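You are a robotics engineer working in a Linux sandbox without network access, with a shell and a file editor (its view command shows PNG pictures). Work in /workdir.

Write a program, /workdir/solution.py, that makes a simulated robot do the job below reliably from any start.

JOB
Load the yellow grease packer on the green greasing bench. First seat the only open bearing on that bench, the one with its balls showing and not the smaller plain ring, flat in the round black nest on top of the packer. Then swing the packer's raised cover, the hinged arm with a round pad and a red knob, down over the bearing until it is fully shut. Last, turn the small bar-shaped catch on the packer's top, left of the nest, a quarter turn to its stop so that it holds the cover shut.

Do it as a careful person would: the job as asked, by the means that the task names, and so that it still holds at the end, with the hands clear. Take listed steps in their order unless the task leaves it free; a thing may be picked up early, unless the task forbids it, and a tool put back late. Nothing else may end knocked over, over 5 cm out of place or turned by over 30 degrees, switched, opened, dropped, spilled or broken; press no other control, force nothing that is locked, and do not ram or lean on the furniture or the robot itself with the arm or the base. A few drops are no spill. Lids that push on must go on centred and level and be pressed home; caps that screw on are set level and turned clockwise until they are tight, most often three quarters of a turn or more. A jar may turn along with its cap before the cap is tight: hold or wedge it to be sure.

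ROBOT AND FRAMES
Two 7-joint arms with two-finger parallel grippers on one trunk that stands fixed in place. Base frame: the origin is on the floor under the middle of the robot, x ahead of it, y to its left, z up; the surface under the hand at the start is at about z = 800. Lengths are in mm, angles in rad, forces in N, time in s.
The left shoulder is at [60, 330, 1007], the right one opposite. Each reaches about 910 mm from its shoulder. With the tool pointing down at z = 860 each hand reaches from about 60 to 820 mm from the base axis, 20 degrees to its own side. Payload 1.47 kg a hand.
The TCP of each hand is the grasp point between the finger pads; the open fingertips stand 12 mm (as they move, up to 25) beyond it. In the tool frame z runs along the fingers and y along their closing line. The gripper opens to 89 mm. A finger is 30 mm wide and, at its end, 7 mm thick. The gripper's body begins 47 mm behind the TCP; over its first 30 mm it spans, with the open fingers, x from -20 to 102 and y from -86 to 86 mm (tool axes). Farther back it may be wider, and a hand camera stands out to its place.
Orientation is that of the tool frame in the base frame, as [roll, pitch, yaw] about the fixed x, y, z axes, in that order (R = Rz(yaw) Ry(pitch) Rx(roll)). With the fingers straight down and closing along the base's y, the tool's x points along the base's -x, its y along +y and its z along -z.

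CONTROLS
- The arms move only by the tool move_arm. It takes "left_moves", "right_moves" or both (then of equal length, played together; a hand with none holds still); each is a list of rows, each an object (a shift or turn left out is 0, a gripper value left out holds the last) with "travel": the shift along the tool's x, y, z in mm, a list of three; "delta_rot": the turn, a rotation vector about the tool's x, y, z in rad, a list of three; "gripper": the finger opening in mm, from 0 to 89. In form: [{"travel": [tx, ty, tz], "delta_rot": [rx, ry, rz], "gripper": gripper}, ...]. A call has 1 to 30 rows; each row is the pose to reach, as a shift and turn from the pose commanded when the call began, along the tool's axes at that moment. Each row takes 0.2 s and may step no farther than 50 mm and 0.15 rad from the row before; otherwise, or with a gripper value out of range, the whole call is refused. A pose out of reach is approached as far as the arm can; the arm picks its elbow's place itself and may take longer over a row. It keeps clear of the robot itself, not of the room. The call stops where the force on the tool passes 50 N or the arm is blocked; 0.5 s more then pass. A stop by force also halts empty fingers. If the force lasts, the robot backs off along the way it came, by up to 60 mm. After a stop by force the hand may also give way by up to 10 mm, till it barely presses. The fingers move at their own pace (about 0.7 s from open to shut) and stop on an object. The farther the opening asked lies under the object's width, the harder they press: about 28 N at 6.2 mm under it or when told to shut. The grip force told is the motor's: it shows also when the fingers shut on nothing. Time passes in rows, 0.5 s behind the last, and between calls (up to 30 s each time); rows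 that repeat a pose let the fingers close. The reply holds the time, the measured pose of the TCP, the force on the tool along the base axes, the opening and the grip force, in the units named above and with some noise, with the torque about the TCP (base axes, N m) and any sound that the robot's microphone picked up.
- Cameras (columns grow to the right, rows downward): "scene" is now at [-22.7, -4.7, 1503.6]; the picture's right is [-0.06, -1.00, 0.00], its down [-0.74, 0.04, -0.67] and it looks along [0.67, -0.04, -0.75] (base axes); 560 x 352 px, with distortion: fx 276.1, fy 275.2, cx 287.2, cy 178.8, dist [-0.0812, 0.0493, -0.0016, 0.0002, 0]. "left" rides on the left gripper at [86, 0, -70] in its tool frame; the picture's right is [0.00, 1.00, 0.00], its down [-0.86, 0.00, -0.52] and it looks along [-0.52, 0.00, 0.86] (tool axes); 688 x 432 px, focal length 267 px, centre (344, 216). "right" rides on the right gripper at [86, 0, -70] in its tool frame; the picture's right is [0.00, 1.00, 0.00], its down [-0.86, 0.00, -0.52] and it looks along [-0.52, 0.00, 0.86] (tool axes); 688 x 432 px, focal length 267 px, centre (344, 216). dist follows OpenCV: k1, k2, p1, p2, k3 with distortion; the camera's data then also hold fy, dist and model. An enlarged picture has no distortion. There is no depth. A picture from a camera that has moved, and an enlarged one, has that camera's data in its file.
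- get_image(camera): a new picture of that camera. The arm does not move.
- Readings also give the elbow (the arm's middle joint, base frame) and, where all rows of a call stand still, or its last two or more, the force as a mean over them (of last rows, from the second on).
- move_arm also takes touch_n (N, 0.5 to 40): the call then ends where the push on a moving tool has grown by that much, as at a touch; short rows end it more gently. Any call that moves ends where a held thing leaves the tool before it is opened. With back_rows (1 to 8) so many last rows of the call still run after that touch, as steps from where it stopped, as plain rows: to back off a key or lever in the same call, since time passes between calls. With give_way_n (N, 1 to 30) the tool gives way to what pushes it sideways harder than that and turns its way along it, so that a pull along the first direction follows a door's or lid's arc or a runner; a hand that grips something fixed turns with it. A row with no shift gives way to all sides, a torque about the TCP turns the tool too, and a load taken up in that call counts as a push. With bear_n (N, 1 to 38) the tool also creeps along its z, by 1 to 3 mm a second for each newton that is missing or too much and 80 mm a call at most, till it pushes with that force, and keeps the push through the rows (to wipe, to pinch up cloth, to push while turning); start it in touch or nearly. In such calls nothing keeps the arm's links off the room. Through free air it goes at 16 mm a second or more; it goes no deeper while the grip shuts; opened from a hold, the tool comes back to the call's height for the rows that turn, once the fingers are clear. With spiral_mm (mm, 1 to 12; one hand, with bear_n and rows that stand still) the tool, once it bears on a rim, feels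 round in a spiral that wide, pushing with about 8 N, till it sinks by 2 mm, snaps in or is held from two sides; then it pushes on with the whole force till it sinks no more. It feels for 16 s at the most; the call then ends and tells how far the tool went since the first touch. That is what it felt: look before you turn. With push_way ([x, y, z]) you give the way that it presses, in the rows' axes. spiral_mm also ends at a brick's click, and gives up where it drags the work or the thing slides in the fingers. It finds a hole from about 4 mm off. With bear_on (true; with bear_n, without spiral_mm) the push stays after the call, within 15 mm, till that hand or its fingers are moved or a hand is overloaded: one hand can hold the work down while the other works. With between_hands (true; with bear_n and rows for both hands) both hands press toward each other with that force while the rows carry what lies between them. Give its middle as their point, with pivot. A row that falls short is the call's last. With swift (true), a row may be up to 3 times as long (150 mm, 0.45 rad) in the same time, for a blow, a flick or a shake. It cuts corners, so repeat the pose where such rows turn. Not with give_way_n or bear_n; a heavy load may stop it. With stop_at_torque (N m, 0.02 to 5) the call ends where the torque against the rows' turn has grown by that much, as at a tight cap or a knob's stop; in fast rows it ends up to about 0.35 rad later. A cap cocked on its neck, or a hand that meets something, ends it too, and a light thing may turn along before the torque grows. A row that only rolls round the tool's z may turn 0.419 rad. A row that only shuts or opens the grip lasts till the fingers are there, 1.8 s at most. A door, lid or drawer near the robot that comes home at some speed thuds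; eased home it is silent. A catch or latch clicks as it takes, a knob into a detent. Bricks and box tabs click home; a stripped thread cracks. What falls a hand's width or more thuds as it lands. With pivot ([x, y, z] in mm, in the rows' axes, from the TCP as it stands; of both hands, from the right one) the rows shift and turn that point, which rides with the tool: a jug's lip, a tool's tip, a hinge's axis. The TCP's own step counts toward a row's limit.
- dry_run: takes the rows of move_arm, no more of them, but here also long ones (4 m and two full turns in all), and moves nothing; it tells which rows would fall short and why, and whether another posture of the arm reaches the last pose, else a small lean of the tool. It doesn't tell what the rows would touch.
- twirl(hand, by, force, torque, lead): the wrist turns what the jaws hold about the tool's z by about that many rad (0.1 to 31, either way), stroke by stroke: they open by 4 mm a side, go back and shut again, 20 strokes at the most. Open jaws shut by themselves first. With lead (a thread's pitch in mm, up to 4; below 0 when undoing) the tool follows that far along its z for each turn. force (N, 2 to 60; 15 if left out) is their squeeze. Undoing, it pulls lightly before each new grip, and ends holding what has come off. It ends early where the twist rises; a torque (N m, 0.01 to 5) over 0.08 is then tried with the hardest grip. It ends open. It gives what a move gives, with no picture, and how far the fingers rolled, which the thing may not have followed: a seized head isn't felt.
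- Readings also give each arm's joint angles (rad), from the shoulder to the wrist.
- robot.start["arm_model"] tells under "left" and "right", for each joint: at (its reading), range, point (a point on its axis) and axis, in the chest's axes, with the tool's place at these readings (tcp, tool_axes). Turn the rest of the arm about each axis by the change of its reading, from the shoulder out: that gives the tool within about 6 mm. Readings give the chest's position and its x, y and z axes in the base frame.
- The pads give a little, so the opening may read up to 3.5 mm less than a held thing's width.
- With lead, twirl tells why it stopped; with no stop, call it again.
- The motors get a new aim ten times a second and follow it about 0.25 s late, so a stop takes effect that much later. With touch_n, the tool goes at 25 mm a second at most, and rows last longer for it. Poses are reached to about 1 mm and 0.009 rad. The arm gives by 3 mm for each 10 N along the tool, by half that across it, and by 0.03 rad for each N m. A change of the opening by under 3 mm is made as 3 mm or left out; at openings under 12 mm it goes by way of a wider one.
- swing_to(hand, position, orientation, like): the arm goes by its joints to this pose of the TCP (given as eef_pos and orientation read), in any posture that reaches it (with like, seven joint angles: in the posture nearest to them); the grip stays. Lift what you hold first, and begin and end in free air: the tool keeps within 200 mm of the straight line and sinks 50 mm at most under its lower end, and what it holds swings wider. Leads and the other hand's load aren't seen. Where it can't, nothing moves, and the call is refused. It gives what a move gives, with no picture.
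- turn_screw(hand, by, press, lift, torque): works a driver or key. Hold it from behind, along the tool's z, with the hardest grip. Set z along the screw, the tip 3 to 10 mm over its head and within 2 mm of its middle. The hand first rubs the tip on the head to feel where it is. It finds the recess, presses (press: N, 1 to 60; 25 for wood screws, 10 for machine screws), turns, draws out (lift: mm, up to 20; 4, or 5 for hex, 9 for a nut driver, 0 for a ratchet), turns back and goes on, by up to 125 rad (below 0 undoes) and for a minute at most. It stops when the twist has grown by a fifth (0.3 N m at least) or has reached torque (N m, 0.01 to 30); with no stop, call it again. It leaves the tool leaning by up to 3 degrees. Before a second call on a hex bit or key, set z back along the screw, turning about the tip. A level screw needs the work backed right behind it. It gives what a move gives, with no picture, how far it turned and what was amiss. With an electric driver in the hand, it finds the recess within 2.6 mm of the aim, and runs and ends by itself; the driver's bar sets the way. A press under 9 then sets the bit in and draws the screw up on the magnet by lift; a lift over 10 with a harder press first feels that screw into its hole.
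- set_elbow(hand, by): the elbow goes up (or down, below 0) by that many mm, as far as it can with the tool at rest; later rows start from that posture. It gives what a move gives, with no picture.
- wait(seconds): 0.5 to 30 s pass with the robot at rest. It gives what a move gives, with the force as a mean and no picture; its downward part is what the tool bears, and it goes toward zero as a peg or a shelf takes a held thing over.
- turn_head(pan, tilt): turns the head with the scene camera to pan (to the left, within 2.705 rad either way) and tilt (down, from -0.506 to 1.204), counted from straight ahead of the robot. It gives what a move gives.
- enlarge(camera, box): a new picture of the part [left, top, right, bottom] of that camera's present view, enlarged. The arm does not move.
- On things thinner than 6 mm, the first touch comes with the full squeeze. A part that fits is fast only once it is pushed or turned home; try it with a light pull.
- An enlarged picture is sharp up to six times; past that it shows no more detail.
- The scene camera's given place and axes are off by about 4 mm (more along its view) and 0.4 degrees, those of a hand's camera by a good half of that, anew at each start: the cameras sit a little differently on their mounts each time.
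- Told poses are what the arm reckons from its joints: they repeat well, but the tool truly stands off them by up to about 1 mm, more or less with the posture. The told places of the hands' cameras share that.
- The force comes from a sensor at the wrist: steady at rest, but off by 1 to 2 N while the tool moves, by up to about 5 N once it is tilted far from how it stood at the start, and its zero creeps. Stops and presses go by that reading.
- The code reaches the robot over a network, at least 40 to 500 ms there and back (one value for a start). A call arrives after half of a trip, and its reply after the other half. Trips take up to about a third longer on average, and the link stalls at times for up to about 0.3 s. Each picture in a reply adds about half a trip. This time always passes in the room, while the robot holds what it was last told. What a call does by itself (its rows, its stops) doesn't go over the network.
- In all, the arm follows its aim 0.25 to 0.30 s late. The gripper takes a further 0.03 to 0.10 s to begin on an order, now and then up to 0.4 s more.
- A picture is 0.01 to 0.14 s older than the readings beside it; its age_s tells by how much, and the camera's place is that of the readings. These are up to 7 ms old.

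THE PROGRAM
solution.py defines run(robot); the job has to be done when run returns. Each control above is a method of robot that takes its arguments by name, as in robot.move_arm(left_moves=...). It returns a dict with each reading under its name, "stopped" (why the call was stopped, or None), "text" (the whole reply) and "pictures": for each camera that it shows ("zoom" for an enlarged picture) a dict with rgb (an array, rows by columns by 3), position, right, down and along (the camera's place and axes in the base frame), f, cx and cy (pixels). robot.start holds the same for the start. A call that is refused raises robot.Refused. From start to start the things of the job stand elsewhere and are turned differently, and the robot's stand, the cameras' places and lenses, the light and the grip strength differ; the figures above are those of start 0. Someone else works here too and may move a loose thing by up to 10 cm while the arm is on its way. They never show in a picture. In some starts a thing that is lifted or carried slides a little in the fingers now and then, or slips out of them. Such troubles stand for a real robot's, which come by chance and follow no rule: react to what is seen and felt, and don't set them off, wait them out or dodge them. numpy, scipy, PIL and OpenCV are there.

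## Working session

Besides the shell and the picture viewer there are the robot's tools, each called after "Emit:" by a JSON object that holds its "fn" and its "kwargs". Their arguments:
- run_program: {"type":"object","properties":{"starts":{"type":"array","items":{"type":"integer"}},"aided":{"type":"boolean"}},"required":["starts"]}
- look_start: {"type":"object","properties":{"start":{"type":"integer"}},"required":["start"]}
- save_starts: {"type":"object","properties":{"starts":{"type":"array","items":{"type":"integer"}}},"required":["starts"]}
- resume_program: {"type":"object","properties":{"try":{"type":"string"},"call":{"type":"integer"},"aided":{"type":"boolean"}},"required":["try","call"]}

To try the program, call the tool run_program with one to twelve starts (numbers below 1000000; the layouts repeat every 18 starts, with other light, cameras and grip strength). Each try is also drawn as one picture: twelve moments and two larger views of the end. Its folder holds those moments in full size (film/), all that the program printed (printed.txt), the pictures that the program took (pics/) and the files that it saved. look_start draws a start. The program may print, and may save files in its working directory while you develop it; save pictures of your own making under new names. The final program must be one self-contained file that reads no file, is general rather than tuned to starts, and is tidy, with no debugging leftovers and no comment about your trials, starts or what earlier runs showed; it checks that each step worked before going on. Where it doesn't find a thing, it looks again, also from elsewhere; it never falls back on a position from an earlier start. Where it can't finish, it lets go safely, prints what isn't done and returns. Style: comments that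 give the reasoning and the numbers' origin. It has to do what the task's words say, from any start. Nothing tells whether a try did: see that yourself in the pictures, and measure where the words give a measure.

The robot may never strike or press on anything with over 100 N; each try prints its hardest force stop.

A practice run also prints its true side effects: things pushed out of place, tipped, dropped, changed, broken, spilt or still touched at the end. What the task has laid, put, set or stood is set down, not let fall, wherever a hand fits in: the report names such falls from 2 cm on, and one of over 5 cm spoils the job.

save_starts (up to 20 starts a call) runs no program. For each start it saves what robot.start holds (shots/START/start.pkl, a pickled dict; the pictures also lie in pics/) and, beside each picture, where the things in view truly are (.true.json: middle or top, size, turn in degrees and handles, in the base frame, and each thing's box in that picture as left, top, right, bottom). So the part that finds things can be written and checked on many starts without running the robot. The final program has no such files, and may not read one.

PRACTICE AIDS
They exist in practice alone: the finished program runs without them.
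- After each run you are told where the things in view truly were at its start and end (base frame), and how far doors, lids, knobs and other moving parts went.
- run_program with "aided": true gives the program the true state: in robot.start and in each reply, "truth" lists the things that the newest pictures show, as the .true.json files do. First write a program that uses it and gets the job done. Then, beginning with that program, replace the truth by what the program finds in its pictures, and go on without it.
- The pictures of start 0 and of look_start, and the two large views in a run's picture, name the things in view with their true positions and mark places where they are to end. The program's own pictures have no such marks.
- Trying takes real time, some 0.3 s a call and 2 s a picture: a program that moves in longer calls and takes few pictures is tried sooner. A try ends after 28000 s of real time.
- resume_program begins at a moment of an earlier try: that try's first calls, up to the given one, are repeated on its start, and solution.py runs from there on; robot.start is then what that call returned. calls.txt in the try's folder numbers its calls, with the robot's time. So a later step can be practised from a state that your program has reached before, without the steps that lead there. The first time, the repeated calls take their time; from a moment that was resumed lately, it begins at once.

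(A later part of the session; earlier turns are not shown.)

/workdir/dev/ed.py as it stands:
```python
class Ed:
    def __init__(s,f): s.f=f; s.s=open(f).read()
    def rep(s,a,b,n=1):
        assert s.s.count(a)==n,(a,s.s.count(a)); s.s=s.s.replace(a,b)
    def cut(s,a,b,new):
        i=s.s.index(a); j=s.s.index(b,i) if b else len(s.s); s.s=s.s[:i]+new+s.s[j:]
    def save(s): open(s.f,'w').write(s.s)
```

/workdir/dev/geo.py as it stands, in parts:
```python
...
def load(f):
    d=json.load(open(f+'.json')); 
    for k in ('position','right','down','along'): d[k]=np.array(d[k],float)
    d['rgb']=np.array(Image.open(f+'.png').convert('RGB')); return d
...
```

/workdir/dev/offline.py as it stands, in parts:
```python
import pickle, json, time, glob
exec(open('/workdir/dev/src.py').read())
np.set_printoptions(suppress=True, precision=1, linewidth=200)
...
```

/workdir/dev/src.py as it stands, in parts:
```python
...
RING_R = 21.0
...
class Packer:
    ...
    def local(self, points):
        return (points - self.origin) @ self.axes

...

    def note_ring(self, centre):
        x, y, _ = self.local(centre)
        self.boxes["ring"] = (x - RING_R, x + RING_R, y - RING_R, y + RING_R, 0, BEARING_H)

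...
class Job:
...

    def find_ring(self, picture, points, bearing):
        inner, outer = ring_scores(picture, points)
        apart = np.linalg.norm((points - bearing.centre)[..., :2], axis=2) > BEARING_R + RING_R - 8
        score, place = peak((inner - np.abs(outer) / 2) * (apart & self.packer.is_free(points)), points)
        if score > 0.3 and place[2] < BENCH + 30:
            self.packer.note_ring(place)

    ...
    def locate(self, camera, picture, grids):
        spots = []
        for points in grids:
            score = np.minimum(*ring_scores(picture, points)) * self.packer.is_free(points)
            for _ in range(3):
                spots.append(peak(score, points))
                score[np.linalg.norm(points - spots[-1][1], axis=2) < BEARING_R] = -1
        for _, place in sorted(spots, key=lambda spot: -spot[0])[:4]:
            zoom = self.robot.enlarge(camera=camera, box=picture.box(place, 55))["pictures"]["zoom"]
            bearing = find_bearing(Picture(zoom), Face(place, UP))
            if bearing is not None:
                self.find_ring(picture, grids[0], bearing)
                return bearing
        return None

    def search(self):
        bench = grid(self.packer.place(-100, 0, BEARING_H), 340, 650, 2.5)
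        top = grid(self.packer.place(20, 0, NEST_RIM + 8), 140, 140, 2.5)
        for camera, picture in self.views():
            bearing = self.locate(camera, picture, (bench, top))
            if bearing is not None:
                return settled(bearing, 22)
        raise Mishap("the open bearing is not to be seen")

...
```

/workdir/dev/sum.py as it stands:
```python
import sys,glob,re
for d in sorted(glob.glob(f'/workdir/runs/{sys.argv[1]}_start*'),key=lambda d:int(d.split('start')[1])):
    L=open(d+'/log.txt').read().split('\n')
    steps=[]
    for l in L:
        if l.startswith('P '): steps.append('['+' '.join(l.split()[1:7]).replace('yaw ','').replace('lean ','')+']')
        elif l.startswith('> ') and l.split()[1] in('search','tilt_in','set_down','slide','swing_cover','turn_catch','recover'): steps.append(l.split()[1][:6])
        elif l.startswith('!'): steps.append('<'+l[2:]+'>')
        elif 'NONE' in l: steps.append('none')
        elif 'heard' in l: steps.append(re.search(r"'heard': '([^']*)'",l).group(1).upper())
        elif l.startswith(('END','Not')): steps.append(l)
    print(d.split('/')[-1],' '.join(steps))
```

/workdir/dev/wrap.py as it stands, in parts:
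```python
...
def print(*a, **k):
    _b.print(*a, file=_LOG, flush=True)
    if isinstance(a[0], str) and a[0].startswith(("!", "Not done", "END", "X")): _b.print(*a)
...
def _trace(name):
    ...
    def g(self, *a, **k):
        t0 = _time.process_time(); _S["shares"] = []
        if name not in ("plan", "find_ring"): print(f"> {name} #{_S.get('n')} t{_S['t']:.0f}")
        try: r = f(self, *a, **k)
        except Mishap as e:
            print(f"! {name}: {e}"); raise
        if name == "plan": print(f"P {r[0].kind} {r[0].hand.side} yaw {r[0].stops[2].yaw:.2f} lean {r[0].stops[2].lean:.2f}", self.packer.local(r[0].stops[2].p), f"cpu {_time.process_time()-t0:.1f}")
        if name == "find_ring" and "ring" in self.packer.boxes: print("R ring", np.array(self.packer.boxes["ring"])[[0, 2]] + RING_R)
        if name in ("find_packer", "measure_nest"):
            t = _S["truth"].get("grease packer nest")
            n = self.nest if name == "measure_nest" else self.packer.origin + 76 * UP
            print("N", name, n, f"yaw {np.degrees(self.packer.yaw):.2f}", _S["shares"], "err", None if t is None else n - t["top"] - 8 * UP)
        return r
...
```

Emit:
{"fn": "run_program", "kwargs": {"starts": [41,43,46,36]}}

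```text
start 41: the program ran to its end; ended at 122 s after 71 calls; force stops 0; side effects: none; picture: runs/025_start41/film.png
truly, at the start (base frame, mm): open bearing middle [451.0, 377.0, 808.0], turned 178.0 degrees; grease packer nest top [615.0, -25.0, 868.0], turned -90.0 degrees; grease packer clamp middle [741.0, -25.0, 1009.0], turned to 95.0 degrees (shut 0.0, open 95.0); grease packer catch middle [571.0, 28.0, 922.0], turned to 90.0 degrees (shut 0.0, open 90.0); grease pump lever middle [640.0, -200.0, 1024.0], turned to -0.0 degrees (shut 0.0, open 50.0); shrink freezer power switch middle [510.0, 240.0, 1000.0], turned to 90.0 degrees (shut 0.0, open 90.0); grease rag middle [360.0, -298.0, 801.0], its own corners [[270.0, -232.0, 801.0], [271.0, -233.0, 803.0], [466.0, -272.0, 802.0], [466.0, -269.0, 801.0]], 53% lying open; steel ball middle [670.0, -400.0, 1028.0], turned 90.0 degrees
truly, at the end (base frame, mm): open bearing middle [615.0, -25.0, 876.0], turned 166.0 degrees; grease packer nest top [615.0, -25.0, 868.0], turned -90.0 degrees; grease packer clamp middle [741.0, -25.0, 1009.0], turned to 95.0 degrees (shut 0.0, open 95.0); grease packer catch middle [571.0, 28.0, 922.0], turned to 90.0 degrees (shut 0.0, open 90.0); shrink freezer door middle [528.0, 460.0, 990.0], turned to 0.0 degrees (shut 0.0, open 115.0); shrink freezer power switch middle [510.0, 240.0, 1000.0], turned to 90.0 degrees (shut 0.0, open 90.0); inner ring middle [370.0, 312.0, 808.0], turned 78.0 degrees; grease rag middle [360.0, -298.0, 801.0], its own corners [[270.0, -232.0, 801.0], [271.0, -233.0, 803.0], [466.0, -272.0, 802.0], [466.0, -269.0, 801.0]], 53% lying open; steel ball middle [670.0, -400.0, 1028.0], turned 90.0 degrees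; steel ball middle [670.0, -400.0, 1014.0], turned 90.0 degrees; steel ball middle [670.0, -400.0, 1000.0], turned 90.0 degrees; steel ball middle [670.0, -400.0, 986.0], turned 90.0 degrees; ball dispenser plunger middle [629.0, -400.0, 918.0], slid to -0.0 (shut 0.0, open 23.0)
truly, parts that move: grease packer clamp turns from 0 (shut) to 95 (open) degrees: 95 at the start, 95 to 95 on the way, 95 at the end; grease packer catch turns from 0 (shut) to 90 (open) degrees: 90 at the start, 90 to 90 on the way, 90 at the end; grease pump lever turns from 0 (shut) to 50 (open) degrees: -0 at the start, -0 to -0 on the way, -0 at the end; shrink freezer power switch turns from 0 (shut) to 90 (open) degrees: 90 at the start, 90 to 90 on the way, 90 at the end; shrink freezer door turns from 0 (shut) to 115 (open) degrees: 0 at the start, 0 to 0 on the way, 0 at the end; inner ring turns from 0 (shut) to 360 (open) degrees: 0 at the start, 0 to 0 on the way, 0 at the end; ball dispenser plunger slides from 0 (shut) to 23 (open) mm: -0 at the start, -0 to -0 on the way, -0 at the end; inner ring turns from 0 (shut) to 360 (open) degrees: -0 at the start, -0 to -0 on the way, -0 at the end
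! tilt_in: the bearing slipped out of the fingers
! seat: the bearing slipped out of the fingers
! advance: the bearing slipped out of the fingers
Not done: shutting the cover, turning the catch (X stop here).
END t 122.0

start 43: the program ran to its end; ended at 97 s after 55 calls; force stops 0; side effects: none; picture: runs/025_start43/film.png
truly, at the start (base frame, mm): open bearing middle [660.0, 143.0, 808.0], turned 155.0 degrees; grease packer nest top [615.0, -25.0, 868.0], turned -90.0 degrees; grease packer clamp middle [741.0, -25.0, 1009.0], turned to 95.0 degrees (shut 0.0, open 95.0); grease packer catch middle [571.0, 28.0, 922.0], turned to 90.0 degrees (shut 0.0, open 90.0); shrink freezer power switch middle [510.0, 240.0, 1000.0], turned to 90.0 degrees (shut 0.0, open 90.0); grease pump lever middle [640.0, -200.0, 1024.0], turned to -0.0 degrees (shut 0.0, open 50.0); shrink freezer door middle [527.0, 460.0, 990.0], turned to 0.0 degrees (shut 0.0, open 115.0); grease rag middle [360.0, -298.0, 801.0], its own corners [[270.0, -232.0, 801.0], [271.0, -233.0, 803.0], [466.0, -272.0, 802.0], [466.0, -269.0, 801.0]], 53% lying open; inner ring middle [461.0, 140.0, 808.0], turned 78.0 degrees; steel ball middle [670.0, -400.0, 1000.0], turned 90.0 degrees
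truly, at the end (base frame, mm): open bearing middle [614.0, -25.0, 876.0], turned 137.0 degrees; grease packer nest top [615.0, -25.0, 868.0], turned -90.0 degrees; grease packer clamp middle [741.0, -25.0, 1009.0], turned to 95.0 degrees (shut 0.0, open 95.0); grease packer catch middle [571.0, 28.0, 922.0], turned to 90.0 degrees (shut 0.0, open 90.0); inner ring middle [614.0, -25.0, 876.0], turned to -24.5 degrees (shut 0.0, open 360.0); grease pump lever middle [640.0, -200.0, 1024.0], turned to -0.0 degrees (shut 0.0, open 50.0); grease cartridge middle [751.0, -150.0, 895.0], turned -90.0 degrees; shrink freezer power switch middle [510.0, 240.0, 1000.0], turned to 90.0 degrees (shut 0.0, open 90.0); inner ring middle [422.0, 147.0, 808.0], turned 60.0 degrees; steel ball middle [670.0, -400.0, 1028.0], turned 90.0 degrees; steel ball middle [670.0, -400.0, 1014.0], turned 90.0 degrees; steel ball middle [670.0, -400.0, 1000.0], turned 90.0 degrees; steel ball middle [670.0, -400.0, 986.0], turned 90.0 degrees; steel ball middle [670.0, -400.0, 972.0], turned 90.0 degrees; steel ball middle [670.0, -400.0, 959.0], turned 90.0 degrees; steel ball middle [670.0, -400.0, 945.0], turned 90.0 degrees
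truly, parts that move: grease packer clamp turns from 0 (shut) to 95 (open) degrees: 95 at the start, 95 to 95 on the way, 95 at the end; grease packer catch turns from 0 (shut) to 90 (open) degrees: 90 at the start, 90 to 90 on the way, 90 at the end; shrink freezer power switch turns from 0 (shut) to 90 (open) degrees: 90 at the start, 90 to 90 on the way, 90 at the end; grease pump lever turns from 0 (shut) to 50 (open) degrees: -0 at the start, -0 to -0 on the way, -0 at the end; shrink freezer door turns from 0 (shut) to 115 (open) degrees: 0 at the start, 0 to 0 on the way, 0 at the end; ball dispenser plunger slides from 0 (shut) to 23 (open) mm: -0 at the start, -0 to -0 on the way, -0 at the end; inner ring turns from 0 (shut) to 360 (open) degrees: 0 at the start, 0 to 0 on the way, 0 at the end; ball dispenser reset button slides from 0 (shut) to 4 (open) mm: -0 at the start, -0 to -0 on the way, -0 at the end
Not done: shutting the cover, turning the catch (X stop here).
END t 97.2

start 46: the program ran to its end; ended at 100 s after 63 calls; force stops 0; side effects: none; picture: runs/025_start46/film.png
truly, at the start (base frame, mm): open bearing middle [247.0, -178.0, 808.0], turned 153.0 degrees; grease packer nest top [565.0, -25.0, 868.0], turned -90.0 degrees; grease packer clamp middle [691.0, -25.0, 1009.0], turned to 95.0 degrees (shut 0.0, open 95.0); grease packer catch middle [521.0, 28.0, 922.0], turned to 90.0 degrees (shut 0.0, open 90.0); grease pump lever middle [590.0, -200.0, 1024.0], turned to -0.0 degrees (shut 0.0, open 50.0); shrink freezer power switch middle [460.0, 240.0, 1000.0], turned to 90.0 degrees (shut 0.0, open 90.0); steel ball middle [620.0, -400.0, 1028.0], turned 90.0 degrees; steel ball middle [620.0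, -400.0, 1014.0], turned 90.0 degrees; steel ball middle [620.0, -400.0, 1000.0], turned 90.0 degrees; steel ball middle [620.0, -400.0, 986.0], turned 90.0 degrees; steel ball middle [620.0, -400.0, 972.0], turned 90.0 degrees
truly, at the end (base frame, mm): open bearing middle [564.0, -24.0, 876.0], turned 149.0 degrees; grease packer nest top [565.0, -25.0, 868.0], turned -90.0 degrees; grease packer clamp middle [691.0, -25.0, 1009.0], turned to 95.0 degrees (shut 0.0, open 95.0); grease packer catch middle [521.0, 28.0, 922.0], turned to 90.0 degrees (shut 0.0, open 90.0); shrink freezer door middle [477.0, 460.0, 990.0], turned to 0.0 degrees (shut 0.0, open 115.0); shrink freezer power switch middle [460.0, 240.0, 1000.0], turned to 90.0 degrees (shut 0.0, open 90.0); steel ball middle [620.0, -400.0, 1028.0], turned 90.0 degrees; steel ball middle [620.0, -400.0, 1014.0], turned 90.0 degrees; steel ball middle [620.0, -400.0, 1000.0], turned 90.0 degrees; steel ball middle [620.0, -400.0, 986.0], turned 90.0 degrees; grease rag middle [310.0, -298.0, 801.0], its own corners [[220.0, -232.0, 801.0], [221.0, -233.0, 803.0], [416.0, -272.0, 802.0], [416.0, -269.0, 801.0]], 53% lying open; ball dispenser plunger middle [579.0, -400.0, 918.0], slid to -0.0 (shut 0.0, open 23.0); steel ball middle [620.0, -400.0, 972.0], turned 90.0 degrees; steel ball middle [620.0, -400.0, 959.0], turned 90.0 degrees; grease pump lever middle [590.0, -200.0, 1024.0], turned to -0.0 degrees (shut 0.0, open 50.0); steel ball middle [620.0, -400.0, 945.0], turned 90.0 degrees
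truly, parts that move: grease packer clamp turns from 0 (shut) to 95 (open) degrees: 95 at the start, 95 to 95 on the way, 95 at the end; grease packer catch turns from 0 (shut) to 90 (open) degrees: 90 at the start, 90 to 90 on the way, 90 at the end; grease pump lever turns from 0 (shut) to 50 (open) degrees: -0 at the start, -0 to -0 on the way, -0 at the end; shrink freezer power switch turns from 0 (shut) to 90 (open) degrees: 90 at the start, 90 to 90 on the way, 90 at the end; shrink freezer door turns from 0 (shut) to 115 (open) degrees: 0 at the start, 0 to 0 on the way, 0 at the end; ball dispenser plunger slides from 0 (shut) to 23 (open) mm: -0 at the start, -0 to -0 on the way, -0 at the end; inner ring turns from 0 (shut) to 360 (open) degrees: 0 at the start, 0 to 0 on the way, 0 at the end; inner ring turns from 0 (shut) to 360 (open) degrees: 0 at the start, 0 to 0 on the way, 0 at the end
Not done: shutting the cover, turning the catch (X stop here).
END t 99.7

start 36: the program ran to its end; ended at 85 s after 52 calls; force stops 0; side effects: none; picture: runs/025_start36/film.png
truly, at the start (base frame, mm): open bearing middle [270.0, -2.0, 808.0], turned 67.0 degrees; grease packer nest top [615.0, -25.0, 868.0], turned -90.0 degrees; grease packer clamp middle [741.0, -25.0, 1009.0], turned to 95.0 degrees (shut 0.0, open 95.0); grease packer catch middle [571.0, 28.0, 922.0], turned to 90.0 degrees (shut 0.0, open 90.0); shrink freezer power switch middle [510.0, 240.0, 1000.0], turned to 90.0 degrees (shut 0.0, open 90.0); grease pump lever middle [640.0, -200.0, 1024.0], turned to -0.0 degrees (shut 0.0, open 50.0)
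truly, at the end (base frame, mm): open bearing middle [615.0, -25.0, 876.0], turned 60.0 degrees; grease packer nest top [615.0, -25.0, 868.0], turned -90.0 degrees; grease packer clamp middle [741.0, -25.0, 1009.0], turned to 95.0 degrees (shut 0.0, open 95.0); grease packer catch middle [571.0, 28.0, 922.0], turned to 90.0 degrees (shut 0.0, open 90.0); shrink freezer door middle [528.0, 460.0, 990.0], turned to 0.0 degrees (shut 0.0, open 115.0); shrink freezer power switch middle [510.0, 240.0, 1000.0], turned to 90.0 degrees (shut 0.0, open 90.0); grease rag middle [360.0, -298.0, 801.0], its own corners [[270.0, -232.0, 801.0], [271.0, -233.0, 803.0], [466.0, -272.0, 802.0], [466.0, -269.0, 801.0]], 53% lying open; steel ball middle [670.0, -400.0, 1028.0], turned 90.0 degrees; steel ball middle [670.0, -400.0, 1014.0], turned 90.0 degrees; steel ball middle [670.0, -400.0, 1000.0], turned 90.0 degrees; steel ball middle [670.0, -400.0, 986.0], turned 90.0 degrees; ball dispenser plunger middle [629.0, -400.0, 918.0], slid to -0.0 (shut 0.0, open 23.0)
truly, parts that move: grease packer clamp turns from 0 (shut) to 95 (open) degrees: 95 at the start, 95 to 95 on the way, 95 at the end; grease packer catch turns from 0 (shut) to 90 (open) degrees: 90 at the start, 90 to 90 on the way, 90 at the end; shrink freezer power switch turns from 0 (shut) to 90 (open) degrees: 90 at the start, 90 to 90 on the way, 90 at the end; grease pump lever turns from 0 (shut) to 50 (open) degrees: -0 at the start, -0 to -0 on the way, -0 at the end; shrink freezer door turns from 0 (shut) to 115 (open) degrees: 0 at the start, 0 to 0 on the way, 0 at the end; ball dispenser plunger slides from 0 (shut) to 23 (open) mm: -0 at the start, -0 to -0 on the way, -0 at the end; inner ring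 turns from 0 (shut) to 360 (open) degrees: -0 at the start, -0 to -0 on the way, -0 at the end; inner ring turns from 0 (shut) to 360 (open) degrees: 0 at the start, 0 to 0 on the way, 0 at the end
Not done: shutting the cover, turning the catch (X stop here).
END t 84.8
```

```bash
cd /workdir && python3 dev/sum.py 025; grep -v "^   #" runs/025_start43/log.txt | cut -c1-200; echo; sed -n '/> seat/,$p' runs/025_start41/log.txt | cut -c1-230 | head -40
```

```text
025_start36 search none none none none [seat right -0.15 0.00] tilt_i recove recove recove Not done: shutting the cover, turning the catch (X stop here). END t 84.8
025_start41 search none none none none [relay left -0.15 0.20] set_do [seat left -0.15 0.00] tilt_i <tilt_in: the bearing slipped out of the fingers> <seat: the bearing slipped out of the fingers> <advance: the bearing slipped out of the fingers> recove search [seat left -0.30 0.00] recove recove recove Not done: shutting the cover, turning the catch (X stop here). END t 122.0
025_start43 search [slide right 0.30 0.50] slide [seat left -0.00 0.00] tilt_i recove recove recove Not done: shutting the cover, turning the catch (X stop here). END t 97.2
025_start46 search none none none none none none none none [seat right -0.15 0.00] tilt_i recove recove recove Not done: shutting the cover, turning the catch (X stop here). END t 99.7
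> find_packer #None t0
N find_packer [612. -27. 876.] yaw -0.10 [] err None
> search #4 t6
V #9 bearing [658.6 143.5 816.4] n [-0.006, 0.003] [0.92] d354 err None tilt None
R ring [165.  -17.1]
> measure_nest #9 t13
N measure_nest [610.9 -25.6 878.8] yaw -0.17 [0.73, 1.0] err None
> advance #13 t18
P slide right yaw 0.30 lean 0.50 [ 44.2 168.2  38.2] cpu 1.2
V #19 bearing [660.8 143.5 819. ] n [-0.002, -0.002] [0.86] d197 err None tilt None
R ring [165.  -17.1]
V #21 bearing [660.3 143.6 819.9] n [-0.005, -0.004] [0.6, 0.85] d142 err None tilt None
> slide #22 t40
> advance #26 t52
P seat left yaw -0.00 lean 0.00 [-141.4  151.2   29.9] cpu 0.1
V #30 bearing [465.3 124.  818.9] n [-0.018, 0.01] [0.91] d189 err None tilt None
R ring [-194.   170.6]
V #32 bearing [465.3 124.3 818.9] n [-0.016, 0.006] [0.92] d140 err None tilt None
> pick_up #33 t64
> seat #35 t66
V #39 bearing [610.8 -26.7 915.8] n [-0.02, 0.01] [0.87] d117 err None tilt None
> tilt_in #39 t75
V #46 bearing [611.  -25.5 886.9] n [-0.04, 0.024] [0.82] d117 err None tilt None
V #49 bearing [610.1 -25.4 887.5] n [-0.017, 0.007] [0.88] d142 err None tilt None
> recover #49 t90
> recover #51 t93
> recover #53 t95
Not done: shutting the cover, turning the catch (X stop here).
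END t 97.2

> seat #45 t80
   #46 t82.8 l n5 [492.4 -61.7 859.5] [0.0, 2.93] F [-0.1  0.1 -2.1] w 59.2 j3,7 -0.478 -2.801   
   #47 t84.3 l n3 [493.  -61.1 923.2] [-0.0, 2.92] F [-0.1 -0.1 -2.2] w 59.2 j3,7 -0.522 -2.784   
   #48 t86.8 l n8 [612.1 -27.  923.7] [0.0, 2.92] F [-0.1 -0.3 -1.8] w 59.2 j3,7 -0.494 -2.955   
V #49 bearing [612.2 -29.  910.2] n [-0.021, 0.004] [0.86] d120 err None tilt None
> tilt_in #49 t87
   #50 t88.7 l n2 [611.6 -24.5 914.5] [0.14, 2.93] F [-0.1 -0.1  0.2] w 49.9 j3,7 -0.531 -2.941  stopped in row 2 (left hand): the held thing left the tool; the commanded pose is now the measured one 
! tilt_in: the bearing slipped out of the fingers
! seat: the bearing slipped out of the fingers
! advance: the bearing slipped out of the fingers
> recover #50 t89
   #51 t90.3 l n3 [611.7 -24.6 914.8] [0.14, 2.93] F [0.1 0.2 0.1] w 68.0 j3,7 -0.531 -2.941   
   #52 t91.5 l n2 [603.2 -22.5 973.6] [0.14, 2.93] F [-0.2 -0.1 -0.4] w 68.0 j3,7 -0.532 -2.909   
> search #52 t92
   #53 t95.7 l n17 [ 269.6  420.2 1179.7] [-0.0, -2.24] F [ 0.1  0.  -0.2] w 68.0 j3,7 -0.452 -1.979   
   #56 t102.1 l n17 [562.7 -51.9 992.6] [-0.0, 2.92] F [-0.3 -0.2  0.5] w 75.9 j3,7 -0.531 -2.869   
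V #58 bearing [613.2 -25.8 884.7] n [0.0, -0.003] [0.87] d223 err None tilt None
R ring [235.    3.7]
> advance #58 t102
P seat left yaw -0.30 lean 0.00 [ 0.3  0.6 97.7] cpu 0.2
   #59 t104.7 l n2 [613.  -25.2 987.7] [-0.0, 2.85] F [-0.1 -0.5  0.3] w 75.9 j3,7 -0.485 -3.004   
V #61 bearing [613.1 -25.8 884.8] n [-0.004, -0.001] [0.89] d193 err None tilt None
R ring [235.    3.7]
   #62 t106.9 l n2 [614.2 -25.4 928.2] [0.01, 2.84] F [ 0.3 -0.2 -0.3] w 75.9 j3,7 -0.517 -3.04   
V #63 bearing [613.5 -25.9 885. ] n [-0.008, 0.001] [0.91] d142 err None tilt None
> recover #63 t107
   #64 t108.8 l n3 [614.2 -25.3 928.3] [0.01, 2.84] F [ 0.3  0.1 -0.3] w 75.9 j3,7 -0.517 -3.04   
   #65 t110.0 l n2 [613.5 -25.1 987.3] [0.0, 2.84] F [ 0.1 -0.3 -0.3] w 75.9 j3,7 -0.497 -3.012   
> recover #65 t110
   #66 t111.4 l n3 [613.5 -25.4 988. ] [0.01, 2.84] F [0.2 0.1 0.1] w 75.9 j3,7 -0.497 -3.012   
   #67 t112.5 l n2 [ 613.7  -25.  1047.6] [0.01, 2.84] F [ 0.  -0.2 -0.6] w 75.9 j3,7 -0.445 -2.964   
> recover #67 t112
   #68 t114.0 l n3 [ 613.4  -24.6 1047.8] [0.01, 2.84] F [ 0.2  0.  -0.2] w 75.9 j3,7 -0.445 -2.962   
   #69 t115.1 l n2 [ 611.8  -24.7 1057.1] [0.01, 2.84] F [ 0.3  0.2 -0.1] w 75.9 j3,7 -0.386 -2.936   {'left hand out of reach, approached as far as the arm can': 'row 1 (row 1: the arm is stretched; short by 21.0 mm and 0.0 rad)'
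Not done: shutting the cover, turning the catch (X stop here).
   #70 t121.0 l n24 [ 268.7  419.5 1180. ] [0.0, -2.24] F [ 0.4 -0.1  0. ] w 75.9 j3,7 -0.443 -1.986   
   #71 t122.0 l n1 [ 270.7  419.9 1180.1] [-0.0, -2.24] F [ 0.1 -0.1  0.2] w 75.9 j3,7 -0.449 -1.988   
END t 122.0
```

```bash
cd /workdir && for d in runs/02[0124]_start*; do echo "$(basename $d) $(grep '^R ring' $d/log.txt | cut -c8- | uniq | tr -d '\n')"; done; python3 - <<'EOF'
import json,glob
for i in range(18):
    T=[]
    for f in glob.glob(f'/workdir/shots/{i}/pics/*.true.json'): T+=json.load(open(f))['things']
    N=[t for t in T if t['name']=='grease packer nest'][0]['top']
    B=[t for t in T if t['name']=='open bearing' and t['centre'][1]>-850][0]['centre']
    R={(t['centre'][0]-N[0],t['centre'][1]-N[1]) for t in T if t['name']=='inner ring' and 'centre' in t and t['centre'][1]>-850 and t['centre'][:2]!=B[:2]}
    print(i,R,end='; ')
EOF
```

```text
020_start0 [-240.1   22. ][-245.6   28.1]
020_start16 [-237.5  230. ][-245.5  227.8]
020_start2 [-240.2   92.3][-245.9   95.4]
020_start5 [-240.  335.][-246.3  334.4][-243.8  334.4][-246.3  334.4]
020_start6 [-243.   304.8][-249.3  310.3]
020_start7 [-150.3  164.9][-155.  164.][-156.9  165.2]
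021_start3 [-235.   266.4]
021_start4 [-237.7  122.3]
021_start5 [-240.  335.][-246.1  336.3][-246.2  336.5][-246.9  335.9]
021_start6 [-242.5  302.5][-243.2  302.5]
021_start8 [-242.9  262.3]
021_start9 [-240.   -24.8][-245.1  -22.6]
022_start10 [-245.     5.2][-246.1    3.3]
022_start11 [-290.2  175.1]
022_start12 [-240.3  194.8][-239.9  200.9]
022_start13 [-320.3  159.6][-337.5  148.6]
022_start14 [-240.   40.]
022_start17 [-177.5  160. ][-178.6  163.7]
024_start19 [-243.6  217.6]
024_start22 [-240.2  122.3]
024_start23 [-236.8  342.3]
024_start24 [-237.5  297.5][-91.2 240.6]
024_start25 [-142.2  160.1][186.7 202.6][-151.2  164.6][-155.2  164.2]
024_start26 [-245.   262.5][-249.3  252.9]
024_start31 [-319.7  160.4]
024_start35 [-177.5  165. ][-178.7  166.3]
0 {(-245.0, 25.0)}; 1 {(-245.0, 222.0)}; 2 set(); 3 set(); 4 set(); 5 set(); 6 {(-245.0, 302.0)}; 7 set(); 8 {(-245.0, 267.0)}; 9 set(); 10 {(-245.0, 5.0)}; 11 set(); 12 {(-245.0, 199.0)}; 13 set(); 14 set(); 15 {(-245.0, 20.0)}; 16 {(-245.0, 229.0)}; 17 set(); 
```

```bash
cd /workdir && python3 - <<'EOF'
import sys; sys.path.insert(0,'dev')
from ed import Ed
e=Ed('dev/src.py')
e.rep("""    def note_ring(self, centre):
        x, y, _ = self.local(centre)
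        self.boxes["ring"] =""","""    def note_ring(self, camera, centre):
        x, y, _ = self.local(centre)
        self.boxes[f"ring, {camera}"] =""")
e.rep("def find_ring(self, picture, points, bearing):","def find_ring(self, camera, picture, points, bearing):")
e.rep("self.packer.note_ring(place)","self.packer.note_ring(camera, place)")
e.rep("self.find_ring(picture, grids[0], bearing)","self.find_ring(camera, picture, grids[0], bearing)")
e.rep("""    def search(self):
""","""    def search(self):
        for hand in self.hands:
            self.packer.boxes.pop(f"ring, {hand.side}", None)
""")
e.save()
e=Ed('dev/wrap.py')
e.rep("""        if name == "find_ring" and "ring" in self.packer.boxes: print("R ring", np.array(self.packer.boxes["ring"])[[0, 2]] + RING_R)""",
"""        if name == "find_ring": print("R ring", {n[6:]: (round(b[0] + RING_R), round(b[2] + RING_R)) for n, b in self.packer.boxes.items() if n.startswith("ring")})""")
e.save()
EOF
cat dev/src.py dev/wrap.py > solution.py
```

```text
(no output)
```

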